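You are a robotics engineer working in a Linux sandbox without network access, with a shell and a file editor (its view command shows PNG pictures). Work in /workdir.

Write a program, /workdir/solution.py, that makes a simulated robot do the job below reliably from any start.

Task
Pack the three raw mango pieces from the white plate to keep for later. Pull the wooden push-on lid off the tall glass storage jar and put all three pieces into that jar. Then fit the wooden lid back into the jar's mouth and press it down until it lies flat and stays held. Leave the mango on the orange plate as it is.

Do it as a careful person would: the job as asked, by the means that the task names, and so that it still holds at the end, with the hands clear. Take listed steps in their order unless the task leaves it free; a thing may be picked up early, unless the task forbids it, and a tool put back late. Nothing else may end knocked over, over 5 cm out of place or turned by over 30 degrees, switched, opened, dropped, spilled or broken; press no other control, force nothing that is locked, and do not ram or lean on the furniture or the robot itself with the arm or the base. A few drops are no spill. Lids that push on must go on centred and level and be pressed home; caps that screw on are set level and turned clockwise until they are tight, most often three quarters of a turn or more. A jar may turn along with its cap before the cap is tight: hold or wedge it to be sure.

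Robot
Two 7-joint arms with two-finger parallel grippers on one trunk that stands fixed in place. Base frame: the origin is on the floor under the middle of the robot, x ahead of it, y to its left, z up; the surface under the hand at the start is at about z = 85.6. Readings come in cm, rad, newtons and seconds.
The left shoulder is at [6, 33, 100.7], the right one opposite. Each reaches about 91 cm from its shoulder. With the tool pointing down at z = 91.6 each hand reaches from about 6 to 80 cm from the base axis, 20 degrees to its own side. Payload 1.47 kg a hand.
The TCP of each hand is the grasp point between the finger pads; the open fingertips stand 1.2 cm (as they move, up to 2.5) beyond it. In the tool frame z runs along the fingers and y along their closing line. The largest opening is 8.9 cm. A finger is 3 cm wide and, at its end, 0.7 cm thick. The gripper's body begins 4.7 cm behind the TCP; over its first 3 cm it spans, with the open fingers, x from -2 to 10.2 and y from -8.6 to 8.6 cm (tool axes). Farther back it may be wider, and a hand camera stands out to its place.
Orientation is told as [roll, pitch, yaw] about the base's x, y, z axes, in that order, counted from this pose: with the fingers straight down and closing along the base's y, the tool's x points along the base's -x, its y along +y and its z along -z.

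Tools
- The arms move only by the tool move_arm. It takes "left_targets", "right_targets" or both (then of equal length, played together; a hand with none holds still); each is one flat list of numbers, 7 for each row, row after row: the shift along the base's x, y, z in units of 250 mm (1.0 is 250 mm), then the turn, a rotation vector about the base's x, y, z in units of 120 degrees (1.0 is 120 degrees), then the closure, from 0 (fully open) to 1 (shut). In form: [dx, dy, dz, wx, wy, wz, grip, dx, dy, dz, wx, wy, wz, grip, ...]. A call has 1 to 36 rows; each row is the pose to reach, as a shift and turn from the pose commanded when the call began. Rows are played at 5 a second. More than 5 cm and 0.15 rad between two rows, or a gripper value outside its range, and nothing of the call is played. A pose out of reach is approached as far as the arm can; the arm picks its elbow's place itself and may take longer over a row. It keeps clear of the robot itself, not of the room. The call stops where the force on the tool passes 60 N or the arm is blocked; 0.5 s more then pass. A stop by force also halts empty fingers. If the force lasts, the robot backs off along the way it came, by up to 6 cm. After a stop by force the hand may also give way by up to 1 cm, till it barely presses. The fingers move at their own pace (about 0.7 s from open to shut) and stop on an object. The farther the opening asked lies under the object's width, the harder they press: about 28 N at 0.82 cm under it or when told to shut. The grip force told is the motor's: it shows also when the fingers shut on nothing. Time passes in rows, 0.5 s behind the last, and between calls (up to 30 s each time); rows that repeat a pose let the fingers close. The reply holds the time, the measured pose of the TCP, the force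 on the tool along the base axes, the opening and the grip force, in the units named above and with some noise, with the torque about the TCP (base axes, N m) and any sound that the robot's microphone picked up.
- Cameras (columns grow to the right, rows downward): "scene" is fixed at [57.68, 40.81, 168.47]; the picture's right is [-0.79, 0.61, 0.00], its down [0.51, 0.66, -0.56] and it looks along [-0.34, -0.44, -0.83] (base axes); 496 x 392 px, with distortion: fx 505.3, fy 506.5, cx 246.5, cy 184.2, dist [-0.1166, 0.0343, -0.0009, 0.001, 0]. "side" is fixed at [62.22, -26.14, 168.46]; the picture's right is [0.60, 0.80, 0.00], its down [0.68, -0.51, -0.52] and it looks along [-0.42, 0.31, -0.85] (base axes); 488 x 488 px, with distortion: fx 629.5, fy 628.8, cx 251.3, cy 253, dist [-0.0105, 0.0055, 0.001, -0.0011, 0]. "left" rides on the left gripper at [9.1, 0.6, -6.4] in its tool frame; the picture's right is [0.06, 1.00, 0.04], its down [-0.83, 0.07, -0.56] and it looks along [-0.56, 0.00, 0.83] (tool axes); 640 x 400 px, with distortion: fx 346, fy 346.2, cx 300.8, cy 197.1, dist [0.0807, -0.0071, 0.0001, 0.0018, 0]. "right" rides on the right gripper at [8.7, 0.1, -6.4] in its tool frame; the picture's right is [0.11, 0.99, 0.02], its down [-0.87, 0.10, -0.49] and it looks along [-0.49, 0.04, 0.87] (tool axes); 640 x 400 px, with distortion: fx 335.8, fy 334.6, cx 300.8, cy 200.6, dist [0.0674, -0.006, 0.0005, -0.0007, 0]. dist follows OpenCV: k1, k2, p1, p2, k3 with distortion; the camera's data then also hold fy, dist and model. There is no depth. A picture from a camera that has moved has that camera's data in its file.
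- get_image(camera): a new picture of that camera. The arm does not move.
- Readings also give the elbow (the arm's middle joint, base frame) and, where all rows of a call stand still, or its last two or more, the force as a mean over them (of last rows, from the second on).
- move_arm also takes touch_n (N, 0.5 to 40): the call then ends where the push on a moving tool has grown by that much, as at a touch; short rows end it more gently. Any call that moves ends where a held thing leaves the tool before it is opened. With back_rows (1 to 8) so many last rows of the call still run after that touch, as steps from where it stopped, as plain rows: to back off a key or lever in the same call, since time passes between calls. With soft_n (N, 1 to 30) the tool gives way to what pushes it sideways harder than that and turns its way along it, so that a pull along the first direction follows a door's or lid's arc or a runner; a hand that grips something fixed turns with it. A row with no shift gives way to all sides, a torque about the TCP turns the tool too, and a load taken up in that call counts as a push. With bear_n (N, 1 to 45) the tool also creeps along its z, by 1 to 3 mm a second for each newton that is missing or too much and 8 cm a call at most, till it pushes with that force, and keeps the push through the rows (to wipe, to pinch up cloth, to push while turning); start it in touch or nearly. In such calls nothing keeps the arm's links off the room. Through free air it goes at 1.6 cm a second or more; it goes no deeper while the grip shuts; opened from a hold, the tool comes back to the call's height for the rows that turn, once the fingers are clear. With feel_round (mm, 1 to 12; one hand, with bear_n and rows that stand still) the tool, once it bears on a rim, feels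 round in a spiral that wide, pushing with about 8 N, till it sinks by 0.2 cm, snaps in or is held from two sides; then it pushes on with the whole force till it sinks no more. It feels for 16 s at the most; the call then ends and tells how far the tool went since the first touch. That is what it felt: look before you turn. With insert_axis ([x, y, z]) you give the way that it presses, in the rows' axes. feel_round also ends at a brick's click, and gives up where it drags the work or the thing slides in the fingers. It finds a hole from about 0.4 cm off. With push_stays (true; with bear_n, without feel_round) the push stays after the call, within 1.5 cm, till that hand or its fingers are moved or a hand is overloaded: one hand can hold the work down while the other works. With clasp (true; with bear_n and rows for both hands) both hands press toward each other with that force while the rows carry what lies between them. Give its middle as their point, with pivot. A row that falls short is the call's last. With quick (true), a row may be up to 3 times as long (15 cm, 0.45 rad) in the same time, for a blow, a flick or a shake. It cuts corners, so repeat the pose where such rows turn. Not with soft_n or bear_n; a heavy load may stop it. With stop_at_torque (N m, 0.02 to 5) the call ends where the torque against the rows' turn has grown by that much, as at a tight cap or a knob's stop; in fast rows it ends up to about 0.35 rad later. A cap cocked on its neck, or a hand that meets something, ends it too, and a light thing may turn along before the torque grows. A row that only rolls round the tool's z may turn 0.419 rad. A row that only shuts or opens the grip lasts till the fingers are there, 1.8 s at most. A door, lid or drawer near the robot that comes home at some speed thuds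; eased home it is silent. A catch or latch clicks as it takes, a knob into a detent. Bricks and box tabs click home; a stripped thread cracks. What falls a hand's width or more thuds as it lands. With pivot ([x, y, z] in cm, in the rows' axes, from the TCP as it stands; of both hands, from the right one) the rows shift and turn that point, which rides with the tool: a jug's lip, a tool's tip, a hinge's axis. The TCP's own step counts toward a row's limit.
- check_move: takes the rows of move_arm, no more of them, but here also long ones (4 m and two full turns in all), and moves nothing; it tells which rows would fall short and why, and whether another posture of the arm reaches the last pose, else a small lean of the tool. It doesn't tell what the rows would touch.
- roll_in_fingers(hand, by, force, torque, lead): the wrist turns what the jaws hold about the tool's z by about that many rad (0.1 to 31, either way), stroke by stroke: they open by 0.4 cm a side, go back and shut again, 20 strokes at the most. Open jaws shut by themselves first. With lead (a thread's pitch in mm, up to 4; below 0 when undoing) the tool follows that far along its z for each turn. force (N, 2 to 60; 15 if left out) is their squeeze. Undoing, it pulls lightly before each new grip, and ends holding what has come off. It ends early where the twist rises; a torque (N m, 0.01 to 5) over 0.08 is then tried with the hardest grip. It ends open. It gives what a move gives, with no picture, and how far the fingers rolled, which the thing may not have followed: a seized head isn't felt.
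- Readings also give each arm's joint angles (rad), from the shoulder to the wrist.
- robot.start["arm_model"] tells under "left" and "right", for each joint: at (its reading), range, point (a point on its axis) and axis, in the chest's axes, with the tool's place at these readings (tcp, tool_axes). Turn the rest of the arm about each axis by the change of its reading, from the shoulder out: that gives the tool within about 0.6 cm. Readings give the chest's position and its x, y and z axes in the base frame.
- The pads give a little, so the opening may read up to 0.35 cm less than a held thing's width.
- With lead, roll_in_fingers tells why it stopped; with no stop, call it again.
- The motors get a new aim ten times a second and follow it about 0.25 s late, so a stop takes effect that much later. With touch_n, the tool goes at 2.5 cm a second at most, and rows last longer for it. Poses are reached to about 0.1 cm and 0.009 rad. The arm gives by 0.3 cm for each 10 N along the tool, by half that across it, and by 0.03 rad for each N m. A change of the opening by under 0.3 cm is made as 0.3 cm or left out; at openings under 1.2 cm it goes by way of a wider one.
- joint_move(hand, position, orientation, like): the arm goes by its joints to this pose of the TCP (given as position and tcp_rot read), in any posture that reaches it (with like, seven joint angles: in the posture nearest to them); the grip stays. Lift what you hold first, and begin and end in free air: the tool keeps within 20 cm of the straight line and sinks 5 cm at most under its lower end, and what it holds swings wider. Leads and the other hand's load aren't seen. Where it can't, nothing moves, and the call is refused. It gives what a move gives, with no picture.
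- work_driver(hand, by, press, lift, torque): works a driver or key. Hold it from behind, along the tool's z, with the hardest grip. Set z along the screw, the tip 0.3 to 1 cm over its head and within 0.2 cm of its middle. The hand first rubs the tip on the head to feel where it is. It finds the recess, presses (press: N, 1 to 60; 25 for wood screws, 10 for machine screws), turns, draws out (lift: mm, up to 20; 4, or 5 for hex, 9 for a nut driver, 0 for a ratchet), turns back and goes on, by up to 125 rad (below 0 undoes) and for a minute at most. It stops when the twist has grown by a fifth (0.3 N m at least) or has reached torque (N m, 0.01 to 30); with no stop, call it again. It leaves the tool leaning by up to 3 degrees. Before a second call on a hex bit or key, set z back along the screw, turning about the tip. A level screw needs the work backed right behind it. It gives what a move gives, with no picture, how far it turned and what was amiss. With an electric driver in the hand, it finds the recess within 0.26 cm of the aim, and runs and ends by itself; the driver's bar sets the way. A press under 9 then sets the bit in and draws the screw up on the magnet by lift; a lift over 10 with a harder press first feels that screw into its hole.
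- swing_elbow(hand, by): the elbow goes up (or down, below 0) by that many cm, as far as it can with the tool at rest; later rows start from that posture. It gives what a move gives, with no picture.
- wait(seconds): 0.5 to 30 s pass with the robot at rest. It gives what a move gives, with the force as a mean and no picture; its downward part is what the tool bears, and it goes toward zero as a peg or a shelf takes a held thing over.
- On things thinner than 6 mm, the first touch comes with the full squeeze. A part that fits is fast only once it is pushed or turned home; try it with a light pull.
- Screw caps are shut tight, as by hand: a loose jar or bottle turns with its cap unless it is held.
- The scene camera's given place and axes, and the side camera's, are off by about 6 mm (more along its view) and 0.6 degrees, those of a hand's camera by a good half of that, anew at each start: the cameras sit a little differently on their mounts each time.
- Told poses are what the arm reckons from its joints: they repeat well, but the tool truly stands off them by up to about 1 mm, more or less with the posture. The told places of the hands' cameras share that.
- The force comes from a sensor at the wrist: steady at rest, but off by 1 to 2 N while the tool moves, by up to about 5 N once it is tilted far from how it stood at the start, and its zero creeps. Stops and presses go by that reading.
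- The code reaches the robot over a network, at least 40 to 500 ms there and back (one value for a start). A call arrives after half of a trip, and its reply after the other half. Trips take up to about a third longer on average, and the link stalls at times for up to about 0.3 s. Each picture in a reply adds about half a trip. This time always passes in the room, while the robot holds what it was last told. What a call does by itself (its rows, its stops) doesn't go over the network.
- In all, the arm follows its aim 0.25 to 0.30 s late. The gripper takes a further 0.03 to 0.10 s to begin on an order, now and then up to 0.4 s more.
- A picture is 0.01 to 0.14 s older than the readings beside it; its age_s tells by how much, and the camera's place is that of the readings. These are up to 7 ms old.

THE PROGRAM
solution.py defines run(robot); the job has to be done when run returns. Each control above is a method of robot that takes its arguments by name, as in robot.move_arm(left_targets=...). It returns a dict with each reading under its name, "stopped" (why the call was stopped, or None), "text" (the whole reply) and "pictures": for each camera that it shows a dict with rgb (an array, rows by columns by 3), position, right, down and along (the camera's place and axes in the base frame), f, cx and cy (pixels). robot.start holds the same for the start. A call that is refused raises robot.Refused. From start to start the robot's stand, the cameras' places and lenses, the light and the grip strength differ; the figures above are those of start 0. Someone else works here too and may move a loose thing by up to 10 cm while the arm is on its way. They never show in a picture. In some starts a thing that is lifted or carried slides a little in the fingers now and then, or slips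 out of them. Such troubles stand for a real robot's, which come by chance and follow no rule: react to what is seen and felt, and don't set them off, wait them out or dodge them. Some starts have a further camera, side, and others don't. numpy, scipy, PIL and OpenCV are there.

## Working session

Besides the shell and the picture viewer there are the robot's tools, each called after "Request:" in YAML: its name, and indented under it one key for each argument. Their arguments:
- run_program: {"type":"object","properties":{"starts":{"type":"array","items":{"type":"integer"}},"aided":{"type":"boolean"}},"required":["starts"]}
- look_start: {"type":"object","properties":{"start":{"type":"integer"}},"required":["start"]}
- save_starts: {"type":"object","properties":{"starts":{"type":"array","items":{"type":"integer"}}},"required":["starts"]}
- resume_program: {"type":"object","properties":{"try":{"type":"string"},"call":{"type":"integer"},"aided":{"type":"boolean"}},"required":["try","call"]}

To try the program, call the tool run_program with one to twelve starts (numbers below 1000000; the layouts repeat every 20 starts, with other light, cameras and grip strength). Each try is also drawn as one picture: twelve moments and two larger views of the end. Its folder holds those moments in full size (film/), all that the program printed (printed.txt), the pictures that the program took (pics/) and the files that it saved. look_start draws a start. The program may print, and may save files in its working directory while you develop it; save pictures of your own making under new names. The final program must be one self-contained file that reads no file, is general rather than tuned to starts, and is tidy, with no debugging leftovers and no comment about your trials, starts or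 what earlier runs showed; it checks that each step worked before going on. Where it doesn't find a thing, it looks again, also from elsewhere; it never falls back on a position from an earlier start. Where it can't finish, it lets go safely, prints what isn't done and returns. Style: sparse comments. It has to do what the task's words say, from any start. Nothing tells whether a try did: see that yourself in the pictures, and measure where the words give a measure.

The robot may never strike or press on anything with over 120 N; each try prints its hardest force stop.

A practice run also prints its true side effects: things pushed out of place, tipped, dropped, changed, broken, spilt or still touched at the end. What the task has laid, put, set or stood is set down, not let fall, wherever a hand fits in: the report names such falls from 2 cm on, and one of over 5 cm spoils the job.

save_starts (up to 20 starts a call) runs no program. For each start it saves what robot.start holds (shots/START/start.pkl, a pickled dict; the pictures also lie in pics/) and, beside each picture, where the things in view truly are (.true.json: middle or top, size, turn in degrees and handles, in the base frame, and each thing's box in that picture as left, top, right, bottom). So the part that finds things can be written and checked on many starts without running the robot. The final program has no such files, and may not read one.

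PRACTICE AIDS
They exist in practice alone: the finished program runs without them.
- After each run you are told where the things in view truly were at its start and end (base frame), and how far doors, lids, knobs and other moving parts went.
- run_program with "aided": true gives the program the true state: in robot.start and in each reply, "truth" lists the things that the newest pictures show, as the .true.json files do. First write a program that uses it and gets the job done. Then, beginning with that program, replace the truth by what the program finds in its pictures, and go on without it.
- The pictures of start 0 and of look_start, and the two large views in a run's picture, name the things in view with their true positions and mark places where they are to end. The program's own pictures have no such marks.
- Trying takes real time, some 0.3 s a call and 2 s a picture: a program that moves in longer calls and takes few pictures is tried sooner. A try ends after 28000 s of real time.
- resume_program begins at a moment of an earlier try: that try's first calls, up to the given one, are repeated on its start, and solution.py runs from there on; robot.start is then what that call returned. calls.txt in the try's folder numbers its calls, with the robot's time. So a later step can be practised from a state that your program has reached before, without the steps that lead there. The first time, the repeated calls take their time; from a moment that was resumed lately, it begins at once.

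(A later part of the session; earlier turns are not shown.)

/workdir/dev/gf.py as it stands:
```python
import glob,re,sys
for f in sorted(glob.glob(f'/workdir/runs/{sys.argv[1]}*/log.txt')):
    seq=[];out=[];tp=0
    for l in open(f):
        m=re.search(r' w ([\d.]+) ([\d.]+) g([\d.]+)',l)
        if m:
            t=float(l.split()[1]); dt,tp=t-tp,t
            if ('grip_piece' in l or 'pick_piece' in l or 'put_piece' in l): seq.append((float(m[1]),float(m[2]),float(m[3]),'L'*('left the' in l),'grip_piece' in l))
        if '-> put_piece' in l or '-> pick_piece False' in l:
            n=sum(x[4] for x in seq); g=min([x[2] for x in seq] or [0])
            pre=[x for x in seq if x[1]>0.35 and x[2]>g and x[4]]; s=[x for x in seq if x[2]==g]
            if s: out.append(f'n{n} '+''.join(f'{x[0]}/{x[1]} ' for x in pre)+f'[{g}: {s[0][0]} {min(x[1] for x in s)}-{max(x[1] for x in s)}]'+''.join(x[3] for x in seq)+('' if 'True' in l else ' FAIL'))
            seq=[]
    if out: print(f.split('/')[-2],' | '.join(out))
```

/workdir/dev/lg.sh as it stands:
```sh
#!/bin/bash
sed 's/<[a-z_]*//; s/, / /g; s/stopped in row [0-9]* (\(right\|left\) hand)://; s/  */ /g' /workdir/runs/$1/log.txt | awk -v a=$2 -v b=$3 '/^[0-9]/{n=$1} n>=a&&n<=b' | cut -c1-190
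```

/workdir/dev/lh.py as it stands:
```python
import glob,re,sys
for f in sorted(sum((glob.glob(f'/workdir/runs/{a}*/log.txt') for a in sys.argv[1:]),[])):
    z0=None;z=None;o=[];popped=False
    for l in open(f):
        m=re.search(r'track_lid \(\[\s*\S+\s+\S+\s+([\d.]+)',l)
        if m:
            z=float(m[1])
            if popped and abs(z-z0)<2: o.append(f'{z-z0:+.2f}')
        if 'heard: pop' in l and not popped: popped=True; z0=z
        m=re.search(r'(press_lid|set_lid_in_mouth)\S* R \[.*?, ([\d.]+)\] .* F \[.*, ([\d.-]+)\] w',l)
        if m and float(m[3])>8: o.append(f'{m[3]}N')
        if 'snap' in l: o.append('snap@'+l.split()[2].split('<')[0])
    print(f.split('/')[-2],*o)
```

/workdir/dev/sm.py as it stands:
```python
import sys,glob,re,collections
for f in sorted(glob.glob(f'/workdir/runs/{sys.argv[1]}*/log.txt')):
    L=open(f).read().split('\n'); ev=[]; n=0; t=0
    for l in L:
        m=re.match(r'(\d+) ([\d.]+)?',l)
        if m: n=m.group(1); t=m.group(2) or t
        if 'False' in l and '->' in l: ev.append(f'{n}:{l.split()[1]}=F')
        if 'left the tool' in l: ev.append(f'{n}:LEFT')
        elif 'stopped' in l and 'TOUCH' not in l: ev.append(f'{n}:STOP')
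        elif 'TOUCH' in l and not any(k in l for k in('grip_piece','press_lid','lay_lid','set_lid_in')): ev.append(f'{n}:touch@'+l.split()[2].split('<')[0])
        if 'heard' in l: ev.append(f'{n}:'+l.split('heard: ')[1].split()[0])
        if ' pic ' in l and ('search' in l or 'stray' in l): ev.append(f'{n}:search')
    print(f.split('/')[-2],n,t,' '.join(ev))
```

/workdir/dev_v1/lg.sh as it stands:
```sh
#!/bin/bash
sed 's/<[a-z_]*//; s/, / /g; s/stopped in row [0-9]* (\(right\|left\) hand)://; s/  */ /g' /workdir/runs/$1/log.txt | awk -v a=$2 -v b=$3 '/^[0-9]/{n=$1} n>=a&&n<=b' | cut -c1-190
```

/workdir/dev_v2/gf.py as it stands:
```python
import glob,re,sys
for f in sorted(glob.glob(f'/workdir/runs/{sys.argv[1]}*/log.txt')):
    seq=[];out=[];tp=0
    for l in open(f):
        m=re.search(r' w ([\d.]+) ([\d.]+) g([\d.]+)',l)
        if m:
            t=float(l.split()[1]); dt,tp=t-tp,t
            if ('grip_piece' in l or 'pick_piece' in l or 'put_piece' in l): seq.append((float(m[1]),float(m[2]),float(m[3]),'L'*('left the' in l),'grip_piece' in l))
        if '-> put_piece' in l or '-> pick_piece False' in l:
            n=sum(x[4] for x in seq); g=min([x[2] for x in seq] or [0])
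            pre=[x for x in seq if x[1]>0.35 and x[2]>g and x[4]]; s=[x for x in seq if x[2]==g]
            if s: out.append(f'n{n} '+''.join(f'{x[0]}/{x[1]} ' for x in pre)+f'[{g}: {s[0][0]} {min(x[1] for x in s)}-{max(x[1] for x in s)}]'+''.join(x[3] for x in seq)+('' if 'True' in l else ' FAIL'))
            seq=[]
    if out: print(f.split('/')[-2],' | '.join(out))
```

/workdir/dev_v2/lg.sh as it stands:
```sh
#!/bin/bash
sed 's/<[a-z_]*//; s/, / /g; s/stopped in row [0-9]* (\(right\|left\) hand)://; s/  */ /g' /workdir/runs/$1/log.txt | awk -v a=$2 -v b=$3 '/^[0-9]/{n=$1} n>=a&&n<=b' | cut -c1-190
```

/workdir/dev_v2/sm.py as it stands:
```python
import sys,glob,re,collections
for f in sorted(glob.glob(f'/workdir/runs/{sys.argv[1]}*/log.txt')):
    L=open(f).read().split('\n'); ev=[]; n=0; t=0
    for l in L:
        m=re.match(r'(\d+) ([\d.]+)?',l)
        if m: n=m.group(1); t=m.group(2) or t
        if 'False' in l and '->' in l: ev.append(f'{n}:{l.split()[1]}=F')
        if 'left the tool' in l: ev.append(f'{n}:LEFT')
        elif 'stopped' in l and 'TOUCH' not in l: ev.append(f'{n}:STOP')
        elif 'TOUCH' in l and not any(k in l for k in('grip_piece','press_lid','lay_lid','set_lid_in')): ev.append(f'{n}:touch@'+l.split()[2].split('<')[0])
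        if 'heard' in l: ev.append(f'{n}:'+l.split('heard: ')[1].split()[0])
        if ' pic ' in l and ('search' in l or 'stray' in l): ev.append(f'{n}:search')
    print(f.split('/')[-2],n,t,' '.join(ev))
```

Request:
run_program:
  starts: [110,111,112,113,114,115,116,117,118,119]

```text
start 110: the program ran to its end; ended at 280 s after 141 calls; force stops 0; side effects: none; picture: runs/037_start110/film.png
truly, at the start (base frame, cm): glass storage jar middle [38.5, 2.6, 92.4], turned -89.0 degrees; raw mango piece middle [36.5, -15.1, 88.1], turned -106.0 degrees; raw mango piece middle [37.5, -22.7, 87.9], turned -106.0 degrees; raw mango piece middle [31.0, -19.8, 87.9], turned -106.0 degrees; lid middle [38.5, 2.6, 98.5], turned -89.0 degrees; raw mango piece middle [53.7, 14.5, 88.6], turned 89.0 degrees; raw mango piece middle [54.8, 12.4, 88.6], turned 105.0 degrees; raw mango piece middle [52.8, 13.5, 87.8], turned -76.0 degrees; raw mango piece middle [52.8, 15.5, 87.8], turned 108.0 degrees; raw mango piece middle [54.1, 10.9, 87.8], turned -126.0 degrees; raw mango piece middle [55.4, 10.4, 88.4], turned -157.0 degrees; raw mango piece middle [53.9, 13.9, 87.6], turned -72.0 degrees; raw mango piece middle [55.0, 16.0, 88.4], turned -21.0 degrees; raw mango piece middle [53.2, 17.6, 87.7], turned 59.0 degrees; raw mango piece middle [54.1, 15.3, 87.7], turned 174.0 degrees; pickle jar lid middle [57.1, -24.2, 96.3], turned -36.0 degrees
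truly, at the end (base frame, cm): glass storage jar middle [38.5, 2.6, 92.4], turned -89.0 degrees; raw mango piece middle [38.5, 1.8, 87.9], turned -123.0 degrees; raw mango piece middle [37.2, 5.1, 87.7], turned 60.0 degrees; raw mango piece middle [38.6, 5.6, 87.6], turned 81.0 degrees; lid middle [38.5, 2.6, 98.5], turned -92.0 degrees; side plate middle [35.4, -18.9, 87.7], turned -106.0 degrees; raw mango piece middle [53.7, 14.5, 88.6], turned 89.0 degrees; raw mango piece middle [52.8, 13.5, 87.8], turned -76.0 degrees; raw mango piece middle [52.8, 15.5, 87.8], turned 108.0 degrees; raw mango piece middle [54.8, 12.4, 88.6], turned 105.0 degrees; raw mango piece middle [53.2, 17.6, 87.7], turned 59.0 degrees; raw mango piece middle [53.9, 13.9, 87.6], turned -72.0 degrees; raw mango piece middle [54.1, 10.9, 87.8], turned -126.0 degrees; raw mango piece middle [54.1, 15.3, 87.7], turned 174.0 degrees; raw mango piece middle [55.0, 16.0, 88.4], turned -21.0 degrees; raw mango piece middle [55.4, 10.4, 88.4], turned -157.0 degrees
The mango is packed and the lid is home.

start 111: the program ran to its end; ended at 253 s after 148 calls; force stops 0; side effects: none; picture: runs/037_start111/film.png
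truly, at the start (base frame, cm): glass storage jar middle [35.0, 11.7, 91.2], turned -69.0 degrees; raw mango piece middle [33.7, -8.8, 86.8], turned -76.0 degrees; raw mango piece middle [38.3, -15.0, 86.7], turned -76.0 degrees; raw mango piece middle [31.3, -15.6, 86.7], turned -76.0 degrees; lid middle [35.0, 11.7, 97.2], turned -69.0 degrees; raw mango piece middle [50.3, 22.5, 87.3], turned 92.0 degrees; raw mango piece middle [51.5, 20.5, 87.3], turned 108.0 degrees; raw mango piece middle [49.5, 21.5, 86.6], turned -73.0 degrees; raw mango piece middle [52.3, 18.5, 87.2], turned -153.0 degrees; raw mango piece middle [50.9, 18.9, 86.5], turned -123.0 degrees; raw mango piece middle [49.3, 23.5, 86.6], turned 112.0 degrees; raw mango piece middle [50.6, 21.9, 86.4], turned -69.0 degrees; raw mango piece middle [51.5, 24.1, 87.1], turned -18.0 degrees; raw mango piece middle [50.7, 23.3, 86.5], turned 177.0 degrees; raw mango piece middle [53.0, 22.6, 87.3], turned 4.0 degrees; raw mango piece middle [51.7, 20.8, 86.4], turned -126.0 degrees
truly, at the end (base frame, cm): glass storage jar middle [35.0, 11.7, 91.2], turned -69.0 degrees; raw mango piece middle [35.0, 11.9, 86.7], turned -162.0 degrees; raw mango piece middle [37.9, 13.3, 86.6], turned -69.0 degrees; raw mango piece middle [33.6, 9.2, 86.6], turned -36.0 degrees; lid middle [35.0, 11.7, 97.2], turned -72.0 degrees; side plate middle [34.7, -12.7, 86.5], turned -76.0 degrees; raw mango piece middle [50.3, 22.5, 87.3], turned 92.0 degrees; raw mango piece middle [49.3, 23.5, 86.6], turned 112.0 degrees; raw mango piece middle [49.5, 21.5, 86.6], turned -73.0 degrees; raw mango piece middle [49.7, 25.5, 86.5], turned 62.0 degrees; raw mango piece middle [51.5, 20.5, 87.3], turned 108.0 degrees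; raw mango piece middle [50.6, 21.9, 86.4], turned -69.0 degrees; raw mango piece middle [50.7, 23.3, 86.5], turned 177.0 degrees; raw mango piece middle [51.5, 24.1, 87.1], turned -18.0 degrees; raw mango piece middle [50.9, 18.9, 86.5], turned -123.0 degrees; raw mango piece middle [51.0, 25.3, 86.5], turned 124.0 degrees
truly, parts that move: kitchen scale tare button slides from 0 (shut) to 2 (open) mm: -0 at the start, -0 to -0 on the way, -0 at the end
The mango is packed and the lid is home.

start 112: the program ran to its end; ended at 250 s after 140 calls; force stops 0; side effects: none; picture: runs/037_start112/film.png
truly, at the start (base frame, cm): glass storage jar middle [40.1, 8.8, 90.7], turned -96.0 degrees; raw mango piece middle [38.1, -13.1, 86.3], turned -79.0 degrees; raw mango piece middle [42.4, -19.5, 86.2], turned -79.0 degrees; raw mango piece middle [35.3, -19.8, 86.2], turned -79.0 degrees; lid middle [40.1, 8.8, 96.7], turned -96.0 degrees; side plate middle [38.9, -17.1, 86.0], turned -79.0 degrees; pickle jar lid middle [62.3, -19.6, 94.5], turned -98.0 degrees; raw mango piece middle [55.8, 20.3, 86.8], turned 93.0 degrees; raw mango piece middle [54.8, 21.2, 86.1], turned 112.0 degrees; raw mango piece middle [55.0, 19.2, 86.0], turned -72.0 degrees; raw mango piece middle [57.0, 18.2, 86.8], turned 109.0 degrees; raw mango piece middle [55.1, 23.3, 86.0], turned 63.0 degrees; raw mango piece middle [56.9, 21.9, 86.6], turned -17.0 degrees; raw mango piece middle [56.0, 19.7, 85.9], turned -69.0 degrees; raw mango piece middle [56.4, 16.7, 86.0], turned -123.0 degrees; raw mango piece middle [56.1, 21.1, 86.0], turned 178.0 degrees
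truly, at the end (base frame, cm): glass storage jar middle [40.0, 8.9, 90.7], turned -97.0 degrees; raw mango piece middle [40.2, 8.9, 86.2], turned -94.0 degrees; raw mango piece middle [37.3, 7.8, 86.0], turned -120.0 degrees; raw mango piece middle [39.2, 8.4, 86.0], turned -93.0 degrees; lid middle [40.0, 8.9, 96.7], turned -95.0 degrees; side plate middle [38.9, -17.0, 86.0], turned -79.0 degrees; raw mango piece middle [55.8, 20.3, 86.8], turned 93.0 degrees; raw mango piece middle [54.8, 21.2, 86.1], turned 112.0 degrees; raw mango piece middle [55.0, 19.2, 86.0], turned -72.0 degrees; raw mango piece middle [55.1, 23.3, 86.0], turned 63.0 degrees; raw mango piece middle [57.0, 18.2, 86.8], turned 109.0 degrees; raw mango piece middle [56.0, 19.7, 85.9], turned -69.0 degrees; raw mango piece middle [56.1, 21.1, 86.0], turned 178.0 degrees; raw mango piece middle [56.4, 16.7, 86.0], turned -123.0 degrees; raw mango piece middle [56.9, 21.9, 86.6], turned -17.0 degrees; raw mango piece middle [56.5, 23.0, 86.0], turned 125.0 degrees
truly, parts that move: kitchen scale tare button slides from 0 (shut) to 2 (open) mm: -0 at the start, -0 to -0 on the way, -0 at the end
The mango is packed and the lid is home.

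start 113: the program ran to its end; ended at 258 s after 140 calls; force stops 0; side effects: none; picture: runs/037_start113/film.png
truly, at the start (base frame, cm): glass storage jar middle [35.2, -3.4, 92.6], turned -81.0 degrees; raw mango piece middle [32.5, -21.9, 88.2], turned -111.0 degrees; raw mango piece middle [32.8, -29.6, 88.0], turned -111.0 degrees; raw mango piece middle [26.6, -26.2, 88.0], turned -111.0 degrees; lid middle [35.2, -3.4, 98.6], turned -81.0 degrees; side plate middle [31.1, -25.7, 87.9], turned -111.0 degrees; pickle jar lid middle [52.7, -32.2, 96.4], turned -100.0 degrees; raw mango piece middle [51.6, 7.2, 88.7], turned 85.0 degrees; raw mango piece middle [50.7, 6.2, 87.9], turned -80.0 degrees; raw mango piece middle [52.5, 5.0, 88.7], turned 101.0 degrees; raw mango piece middle [51.8, 3.5, 87.9], turned -131.0 degrees; raw mango piece middle [53.0, 2.9, 88.5], turned -161.0 degrees; raw mango piece middle [50.8, 8.2, 88.0], turned 104.0 degrees; raw mango piece middle [51.8, 6.5, 87.8], turned -76.0 degrees; pickle jar middle [52.7, -32.2, 91.8], turned -100.0 degrees; raw mango piece middle [52.1, 7.9, 87.8], turned 170.0 degrees
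truly, at the end (base frame, cm): glass storage jar middle [35.3, -3.4, 92.6], turned -82.0 degrees; raw mango piece middle [35.3, -4.8, 88.1], turned -111.0 degrees; raw mango piece middle [34.8, -0.3, 88.3], turned -133.0 degrees; raw mango piece middle [34.2, -1.7, 88.1], turned -72.0 degrees; lid middle [35.3, -3.4, 98.6], turned -81.0 degrees; side plate middle [31.1, -25.7, 87.9], turned -111.0 degrees; raw mango piece middle [51.6, 7.2, 88.7], turned 85.0 degrees; raw mango piece middle [50.7, 6.2, 87.9], turned -80.0 degrees; raw mango piece middle [50.8, 8.2, 88.0], turned 104.0 degrees; raw mango piece middle [52.5, 5.0, 88.7], turned 101.0 degrees; raw mango piece middle [51.4, 10.2, 87.8], turned 55.0 degrees; raw mango piece middle [51.8, 6.5, 87.8], turned -76.0 degrees; raw mango piece middle [51.8, 3.5, 87.9], turned -131.0 degrees; raw mango piece middle [52.1, 7.9, 87.8], turned 170.0 degrees; raw mango piece middle [53.0, 8.6, 88.5], turned -25.0 degrees; raw mango piece middle [53.0, 2.9, 88.5], turned -161.0 degrees
truly, parts that move: kitchen scale tare button slides from 0 (shut) to 2 (open) mm: -0 at the start, -0 to -0 on the way, -0 at the end
The mango is packed and the lid is home.

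start 114: the program ran to its end; ended at 260 s after 140 calls; force stops 0; side effects: none; picture: runs/037_start114/film.png
truly, at the start (base frame, cm): glass storage jar middle [39.3, -1.8, 91.3], turned -76.0 degrees; raw mango piece middle [35.8, -20.6, 86.9], turned -97.0 degrees; raw mango piece middle [38.0, -28.0, 86.7], turned -97.0 degrees; raw mango piece middle [31.1, -26.2, 86.8], turned -97.0 degrees; lid middle [39.3, -1.8, 97.3], turned -76.0 degrees; side plate middle [35.3, -24.6, 86.6], turned -97.0 degrees; pickle jar lid middle [55.5, -30.7, 95.1], turned -63.0 degrees; raw mango piece middle [54.1, 7.4, 86.6], turned -79.0 degrees; raw mango piece middle [55.0, 8.3, 87.4], turned 86.0 degrees; raw mango piece middle [54.2, 9.3, 86.7], turned 105.0 degrees; raw mango piece middle [56.0, 6.1, 87.4], turned 102.0 degrees; raw mango piece middle [55.2, 4.7, 86.6], turned -130.0 degrees; raw mango piece middle [56.5, 4.1, 87.2], turned -160.0 degrees; raw mango piece middle [55.2, 7.7, 86.5], turned -76.0 degrees; raw mango piece middle [54.7, 11.4, 86.5], turned 56.0 degrees; raw mango piece middle [55.5, 9.1, 86.5], turned 171.0 degrees
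truly, at the end (base frame, cm): glass storage jar middle [39.2, -1.6, 91.3], turned -76.0 degrees; raw mango piece middle [39.4, -2.0, 86.8], turned -77.0 degrees; raw mango piece middle [38.3, -0.2, 86.5], turned 31.0 degrees; raw mango piece middle [36.6, -2.7, 86.6], turned -166.0 degrees; lid middle [39.2, -1.6, 97.3], turned -67.0 degrees; side plate middle [35.4, -24.6, 86.6], turned -97.0 degrees; raw mango piece middle [55.0, 8.3, 87.4], turned 86.0 degrees; raw mango piece middle [54.2, 9.3, 86.7], turned 105.0 degrees; raw mango piece middle [54.1, 7.4, 86.6], turned -79.0 degrees; raw mango piece middle [56.0, 6.1, 87.4], turned 102.0 degrees; raw mango piece middle [54.7, 11.4, 86.5], turned 56.0 degrees; raw mango piece middle [55.2, 7.7, 86.5], turned -76.0 degrees; raw mango piece middle [55.2, 4.7, 86.6], turned -130.0 degrees; raw mango piece middle [55.5, 9.1, 86.5], turned 171.0 degrees; raw mango piece middle [56.4, 9.8, 87.2], turned -24.0 degrees; raw mango piece middle [56.5, 4.1, 87.2], turned -160.0 degrees
The mango is packed and the lid is home.

start 115: the program ran to its end; ended at 296 s after 149 calls; force stops 0; side effects: none; picture: runs/037_start115/film.png
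truly, at the start (base frame, cm): glass storage jar middle [69.9, 6.4, 92.3], turned -79.0 degrees; raw mango piece middle [66.8, -12.3, 88.0], turned -79.0 degrees; raw mango piece middle [71.1, -18.7, 87.8], turned -79.0 degrees; raw mango piece middle [64.0, -19.0, 87.8], turned -79.0 degrees; lid middle [69.9, 6.4, 98.3], turned -79.0 degrees
truly, at the end (base frame, cm): glass storage jar middle [69.8, 6.5, 92.3], turned -79.0 degrees; raw mango piece middle [70.5, 5.3, 87.8], turned -39.0 degrees; raw mango piece middle [68.0, 8.8, 87.6], turned -175.0 degrees; raw mango piece middle [66.7, 7.4, 87.9], turned -61.0 degrees; lid middle [69.8, 6.5, 98.3], turned -77.0 degrees; side plate middle [67.6, -16.3, 87.6], turned -79.0 degrees; raw mango piece middle [85.3, 17.2, 88.5], turned 90.0 degrees; raw mango piece middle [84.4, 16.2, 87.7], turned -76.0 degrees; raw mango piece middle [84.4, 18.2, 87.7], turned 109.0 degrees; raw mango piece middle [84.8, 20.2, 87.6], turned 59.0 degrees; raw mango piece middle [86.4, 15.1, 88.4], turned 106.0 degrees; raw mango piece middle [85.5, 16.6, 87.5], turned -72.0 degrees; raw mango piece middle [85.8, 13.6, 87.7], turned -126.0 degrees; raw mango piece middle [86.6, 18.7, 88.3], turned -21.0 degrees; raw mango piece middle [87.1, 13.1, 88.3], turned -156.0 degrees; raw mango piece middle [86.1, 19.9, 87.6], turned 122.0 degrees
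The mango is packed and the lid is home.

start 116: the program ran to its end; ended at 271 s after 143 calls; force stops 0; side effects: none; picture: runs/037_start116/film.png
truly, at the start (base frame, cm): glass storage jar middle [53.1, 8.5, 92.0], turned -98.0 degrees; raw mango piece middle [49.4, -11.6, 87.6], turned -84.0 degrees; raw mango piece middle [53.1, -18.3, 87.5], turned -84.0 degrees; raw mango piece middle [46.0, -18.0, 87.5], turned -84.0 degrees; lid middle [53.1, 8.5, 98.0], turned -98.0 degrees; side plate middle [49.8, -15.6, 87.3], turned -84.0 degrees
truly, at the end (base frame, cm): glass storage jar middle [53.0, 8.5, 92.0], turned -98.0 degrees; raw mango piece middle [53.3, 8.0, 87.5], turned -49.0 degrees; raw mango piece middle [50.3, 9.6, 87.8], turned -12.0 degrees; raw mango piece middle [51.2, 7.9, 87.4], turned -85.0 degrees; lid middle [53.0, 8.5, 98.0], turned -98.0 degrees; side plate middle [49.8, -15.6, 87.3], turned -84.0 degrees; raw mango piece middle [68.5, 17.5, 87.4], turned -79.0 degrees; raw mango piece middle [68.5, 19.5, 87.4], turned 106.0 degrees; raw mango piece middle [69.4, 18.5, 88.1], turned 86.0 degrees; pickle jar lid middle [71.6, -21.3, 95.9], turned -88.0 degrees; raw mango piece middle [70.4, 16.3, 88.1], turned 103.0 degrees; raw mango piece middle [69.1, 21.5, 87.3], turned 56.0 degrees; raw mango piece middle [69.6, 17.8, 87.2], turned -75.0 degrees; raw mango piece middle [69.7, 14.8, 87.3], turned -129.0 degrees; raw mango piece middle [69.8, 19.2, 87.3], turned 171.0 degrees; raw mango piece middle [70.7, 19.9, 87.9], turned -24.0 degrees
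The mango is packed and the lid is home.

start 117: the program ran to its end; ended at 258 s after 142 calls; force stops 0; side effects: none; picture: runs/037_start117/film.png
truly, at the start (base frame, cm): glass storage jar middle [36.9, 5.5, 91.9], turned -78.0 degrees; raw mango piece middle [35.6, -12.2, 87.5], turned -70.0 degrees; raw mango piece middle [40.8, -17.9, 87.4], turned -70.0 degrees; raw mango piece middle [33.9, -19.3, 87.4], turned -70.0 degrees; lid middle [36.9, 5.5, 97.9], turned -78.0 degrees; pickle jar lid middle [57.1, -19.6, 95.7], turned -48.0 degrees; side plate middle [37.0, -16.0, 87.2], turned -70.0 degrees; raw mango piece middle [51.2, 19.2, 88.0], turned 94.0 degrees; raw mango piece middle [50.4, 18.1, 87.2], turned -71.0 degrees; raw mango piece middle [52.5, 17.2, 88.0], turned 111.0 degrees; raw mango piece middle [50.2, 20.1, 87.3], turned 114.0 degrees; raw mango piece middle [52.0, 15.7, 87.2], turned -121.0 degrees; raw mango piece middle [53.3, 15.3, 87.8], turned -151.0 degrees; raw mango piece middle [51.5, 18.6, 87.1], turned -67.0 degrees; pickle jar middle [57.1, -19.6, 91.1], turned -48.0 degrees; raw mango piece middle [51.5, 20.0, 87.1], turned 179.0 degrees
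truly, at the end (base frame, cm): glass storage jar middle [36.9, 5.5, 91.9], turned -79.0 degrees; raw mango piece middle [38.0, 3.5, 87.4], turned 179.0 degrees; raw mango piece middle [34.9, 7.5, 87.2], turned -43.0 degrees; raw mango piece middle [37.1, 5.6, 87.3], turned -97.0 degrees; lid middle [36.9, 5.5, 97.9], turned -74.0 degrees; side plate middle [37.0, -16.0, 87.2], turned -70.0 degrees; raw mango piece middle [51.2, 19.2, 88.0], turned 94.0 degrees; raw mango piece middle [50.4, 18.1, 87.2], turned -71.0 degrees; raw mango piece middle [50.2, 20.1, 87.3], turned 114.0 degrees; raw mango piece middle [52.5, 17.2, 88.0], turned 111.0 degrees; raw mango piece middle [51.5, 18.6, 87.1], turned -67.0 degrees; raw mango piece middle [52.0, 15.7, 87.2], turned -121.0 degrees; raw mango piece middle [51.5, 20.0, 87.1], turned 179.0 degrees; raw mango piece middle [52.3, 20.9, 87.8], turned -16.0 degrees; raw mango piece middle [53.3, 15.3, 87.8], turned -151.0 degrees; raw mango piece middle [52.7, 17.6, 87.1], turned -123.0 degrees
The mango is packed and the lid is home.

start 118: the program ran to its end; ended at 248 s after 142 calls; force stops 0; side effects: none; picture: runs/037_start118/film.png
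truly, at the start (base frame, cm): glass storage jar middle [39.5, 4.8, 91.4], turned -89.0 degrees; raw mango piece middle [39.4, -15.4, 87.0], turned -96.0 degrees; raw mango piece middle [41.6, -22.8, 86.9], turned -96.0 degrees; raw mango piece middle [34.7, -20.9, 86.9], turned -96.0 degrees; lid middle [39.5, 4.8, 97.4], turned -89.0 degrees; side plate middle [38.9, -19.4, 86.7], turned -96.0 degrees
truly, at the end (base frame, cm): glass storage jar middle [39.4, 4.8, 91.4], turned -89.0 degrees; raw mango piece middle [40.0, 4.6, 86.9], turned -76.0 degrees; raw mango piece middle [37.7, 3.2, 86.7], turned -77.0 degrees; raw mango piece middle [36.9, 6.5, 86.7], turned 159.0 degrees; lid middle [39.4, 4.8, 97.4], turned -91.0 degrees; side plate middle [38.9, -19.4, 86.7], turned -96.0 degrees; raw mango piece middle [55.6, 17.6, 87.5], turned 92.0 degrees; raw mango piece middle [54.8, 16.5, 86.7], turned -73.0 degrees; raw mango piece middle [54.6, 18.5, 86.8], turned 111.0 degrees; raw mango piece middle [56.8, 15.5, 87.5], turned 108.0 degrees; raw mango piece middle [55.0, 20.6, 86.7], turned 62.0 degrees; raw mango piece middle [55.9, 17.0, 86.6], turned -69.0 degrees; raw mango piece middle [56.2, 14.0, 86.7], turned -123.0 degrees; raw mango piece middle [56.0, 18.4, 86.7], turned 177.0 degrees; raw mango piece middle [56.8, 19.2, 87.3], turned -18.0 degrees; raw mango piece middle [57.6, 13.5, 87.3], turned -154.0 degrees
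The mango is packed and the lid is home.

start 119: the program ran to its end; ended at 266 s after 142 calls; force stops 0; side effects: none; picture: runs/037_start119/film.png
truly, at the start (base frame, cm): glass storage jar middle [40.4, 7.4, 92.5], turned -73.0 degrees; raw mango piece middle [38.4, -9.5, 88.1], turned -97.0 degrees; raw mango piece middle [40.5, -16.9, 87.9], turned -97.0 degrees; raw mango piece middle [33.7, -15.1, 88.0], turned -97.0 degrees; lid middle [40.4, 7.4, 98.5], turned -73.0 degrees; pickle jar lid middle [59.2, -19.3, 96.3], turned -99.0 degrees; side plate middle [37.9, -13.5, 87.8], turned -97.0 degrees; raw mango piece middle [55.4, 20.2, 88.6], turned 92.0 degrees; raw mango piece middle [54.5, 19.1, 87.8], turned -73.0 degrees; raw mango piece middle [56.5, 18.1, 88.6], turned 108.0 degrees; raw mango piece middle [54.4, 21.1, 87.9], turned 111.0 degrees; raw mango piece middle [56.0, 16.6, 87.8], turned -123.0 degrees; raw mango piece middle [57.3, 16.1, 88.4], turned -154.0 degrees; raw mango piece middle [55.6, 19.6, 87.7], turned -69.0 degrees; raw mango piece middle [54.7, 23.2, 87.7], turned 62.0 degrees; raw mango piece middle [56.5, 21.8, 88.4], turned -18.0 degrees
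truly, at the end (base frame, cm): glass storage jar middle [40.2, 7.5, 92.5], turned -74.0 degrees; raw mango piece middle [40.4, 7.5, 88.0], turned -94.0 degrees; raw mango piece middle [38.6, 10.3, 87.7], turned 21.0 degrees; raw mango piece middle [38.0, 9.1, 87.8], turned 177.0 degrees; lid middle [40.2, 7.5, 98.5], turned -71.0 degrees; side plate middle [37.9, -13.5, 87.8], turned -97.0 degrees; raw mango piece middle [55.4, 20.2, 88.6], turned 92.0 degrees; raw mango piece middle [54.5, 19.1, 87.8], turned -73.0 degrees; raw mango piece middle [54.4, 21.1, 87.9], turned 111.0 degrees; raw mango piece middle [56.5, 18.1, 88.6], turned 108.0 degrees; raw mango piece middle [54.7, 23.2, 87.7], turned 62.0 degrees; raw mango piece middle [55.6, 19.6, 87.7], turned -69.0 degrees; raw mango piece middle [56.0, 16.6, 87.8], turned -123.0 degrees; raw mango piece middle [55.7, 21.0, 87.7], turned 177.0 degrees; raw mango piece middle [56.5, 21.8, 88.4], turned -18.0 degrees; raw mango piece middle [57.3, 16.1, 88.4], turned -154.0 degrees
The mango is packed and the lid is home.
```

```bash
cd /workdir/dev; python3 lh.py 037; python3 sm.py 037; python3 gf.py 037 | sed 's/ [0-9.]*\/[0-9.]*//g'; rm -rf ../dev_v2; cp -r /workdir/dev /workdir/dev_v2
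```

```text
037_start110 +0.13 snap@press_lid 17.4N +0.00
037_start111 +0.10 16.4N 26.8N snap@press_lid 34.0N -0.03
037_start112 +0.12 18.7N snap@press_lid 24.7N +0.03
037_start113 +0.16 16.3N snap@press_lid 24.4N +0.04
037_start114 +0.10 snap@press_lid 15.9N -0.01
037_start115 +0.14 17.5N 24.5N snap@press_lid 33.7N +0.02
037_start116 +0.11 18.2N snap@press_lid 26.6N +0.00
037_start117 +0.11 18.9N snap@press_lid 25.5N -0.01
037_start118 +0.12 15.5N snap@press_lid 29.6N +0.01
037_start119 +0.10 snap@press_lid 18.6N +0.00
037_start110 141 279.5 25:pop 133:snap
037_start111 148 253.4 25:pop 40:pick_piece=F 139:snap 141:LEFT
037_start112 140 250.1 27:pop 132:snap
037_start113 140 258.3 25:pop 131:snap 133:LEFT
037_start114 140 260.2 25:pop 132:snap
037_start115 149 296.3 31:pop 140:snap
037_start116 143 270.6 25:pop 134:snap 136:LEFT
037_start117 142 257.4 27:pop 133:snap 135:LEFT
037_start118 142 247.8 25:pop 134:snap
037_start119 142 266.2 25:pop 134:snap
037_start110 n15 [0.94: 1.01 1.0-1.8] | n12 [1.08: 1.15 2.3-2.7] | n9 [1.11: 1.19 1.4-2.0]
037_start111 n0 [3.4: 3.38 0.0-0.0] FAIL | n11 [1.15: 1.22 1.9-2.3] | n10 [1.15: 1.22 1.9-2.3] | n11 [1.98: 2.05 2.1-2.9]
037_start112 n14 [0.96: 0.99 2.6-2.9] | n11 [1.13: 1.21 1.0-2.1] | n9 [1.15: 1.21 1.1-2.3]
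037_start113 n15 [0.96: 1.03 3.6-4.1] | n10 [1.13: 1.2 1.2-2.1] | n8 [1.17: 1.24 1.1-1.8]
037_start114 n14 [0.97: 1.05 1.2-1.9] | n10 [1.14: 1.2 1.5-2.4] | n11 [1.11: 1.2 1.5-1.9]
037_start115 n14 [0.97: 1.01 1.9-2.8] | n13 [1.12: 1.21 1.5-2.1] | n8 [1.17: 1.24 0.8-1.4]
037_start116 n16 [0.96: 1.05 2.2-3.3] | n10 [1.1: 1.19 1.7-2.4] | n10 [1.15: 1.23 1.5-2.1]
037_start117 n14 [0.96: 1.03 2.4-3.1] | n11 [1.13: 1.2 2.0-2.5] | n9 [1.29: 1.36 1.5-2.1]
037_start118 n15 [0.96: 0.99 3.0-3.4] | n12 [1.1: 1.19 1.8-2.9] | n9 [1.15: 1.22 1.4-2.0]
037_start119 n14 [0.97: 1.04 3.3-3.9] | n13 [1.11: 1.2 1.9-2.9] | n10 [1.17: 1.24 2.1-2.7]
```

```bash
cd /workdir; ls; cd dev; ls; cat build.sh; ./lg.sh 037_start111 30 46
```

```text
dev
dev_v1
dev_v2
pics
runs
shots
solution.py
start0
build.sh
col.py
common.py
debug.py
fitfing.py
fx.pkl
gf.py
kin.py
lg.sh
lgs.sh
lh.py
lib0.py
p0_head.py
p1_view.py
p2_lid.py
p3_plate.py
p4_hand.py
p5_job.py
rec.py
sm.py
t1.py
t2.py
t3.py
t4.py
tlid.py
tlid2.py
top.py
tpc.py
tpl.py
x_drop.py
x_head.py
x_hold.py
x_move.py
x_slide.py
#!/bin/bash
cd /workdir/dev; cat p[0-9]_*.py > ../solution.py
[ "$1" = dbg ] && cat debug.py >> ../solution.py
[ -n "$2" ] && cat $2 >> ../solution.py
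python3 -c "import ast;ast.parse(open('/workdir/solution.py').read())"; wc -l ../solution.py
30 57.9 lay_lid_down R [38.29 -31.17 87.85] [ 0 0 97] F [-0.9 -0.3 1.4] w 8.4 27.6 g0.00 e 129.29 TOUCH
31 59.1 lay_lid_down R [38.29 -31.17 87.85] [ 0 0 97] F [-0.1 0.2 0.0] w 8.89 0.0 g8.90 e 129.29 
32 60.6 lay_lid_down R [38.23 -31.2 101.78] [ 0 0 97] F [0.0 0.1 -0.3] w 8.89 0.1 g8.90 e 127.79 
 -> lay_lid_down True
33 61.8 view_of R [37.73 -20.53 103.0] [ 0 0 97] F [0.0 0.3 -0.3] w 8.89 0.1 g8.90 e 127.6 
34 pic right view_of
 -> find_plate ([ 34.74 -12.4 85.51] 0.96)
 -> pieces_in (([33.82 -8.89 86.61] 100.00 1.20 1.91) ([ 38.36 -14.86 86.61] 105.00 1.27 2.01) ([ 31.34 -15.6 86.61] 90.00 1.10 1.43))
35 63.4 pick_piece R [33.66 -8.17 101.78] [ 0 0 97] F [0.1 0.7 -0.2] w 8.89 0.0 g8.90 e 127.08 
36 pic right pick_piece
 -> pieces_in (([33.78 -8.85 86.61] 105.00 0.99 1.74))
 -> plan_grip ([33.78 -8.85 86.16] -255 1.00 3.40)
37 64.8 pick_piece R [33.69 -8.89 100.74] [ 0 0 105] F [0.1 0.4 -0.3] w 3.38 0.0 g3.40 e 127.42 
38 68.8 pick_piece R [33.76 -8.89 92.49] [ 0 0 105] F [-0.1 0.2 -0.1] w 3.38 0.0 g3.40 e 128.0 
39 pic right pick_piece
 -> pieces_in (([ 39.37 -12.51 86.61] 260.00 0.61 2.03) ([ 31.28 -15.58 86.61] 100.00 1.23 1.61) ([ 38.64 -14.51 86.61] 265.00 1.55 1.99))
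40 70.1 pick_piece R [33.77 -8.87 100.79] [ 0 0 105] F [-0.2 0.1 -0.2] w 3.38 0.0 g3.40 e 127.29 
 -> pick_piece False
41 72.1 view_of R [37.73 -20.59 103.01] [ 0 0 97] F [0.0 0.2 -0.2] w 8.89 0.0 g8.90 e 127.52 
42 pic right view_of
 -> find_plate ([ 34.74 -12.4 85.51] 0.96)
 -> pieces_in (([33.83 -8.92 86.61] 100.00 1.22 1.91) ([ 38.36 -14.88 86.61] 105.00 1.29 2.07) ([ 31.33 -15.64 86.61] 100.00 1.30 1.45))
43 74.3 pick_piece R [38.28 -14.3 101.77] [ 0 0 97] F [-0.2 0.1 -0.4] w 8.89 0.0 g8.90 e 128.31 
44 pic right pick_piece
 -> pieces_in (([ 38.36 -14.95 86.61] 105.00 1.07 1.85) ([ 31.31 -15.63 86.61] 90.00 1.17 1.46) ([33.8 -8.88 86.61] 100.00 1.09 1.82))
 -> plan_grip ([ 38.36 -14.95 86.2 ] -255 1.07 2.67)
45 75.7 pick_piece R [38.29 -15.06 100.77] [ 0 0 105] F [-0.2 0.2 0.0] w 2.7 0.2 g2.67 e 128.39 
46 79.7 pick_piece R [38.34 -15.03 92.49] [ 0 0 105] F [0.0 0.3 0.0] w 2.7 0.0 g2.67 e 129.0 
```

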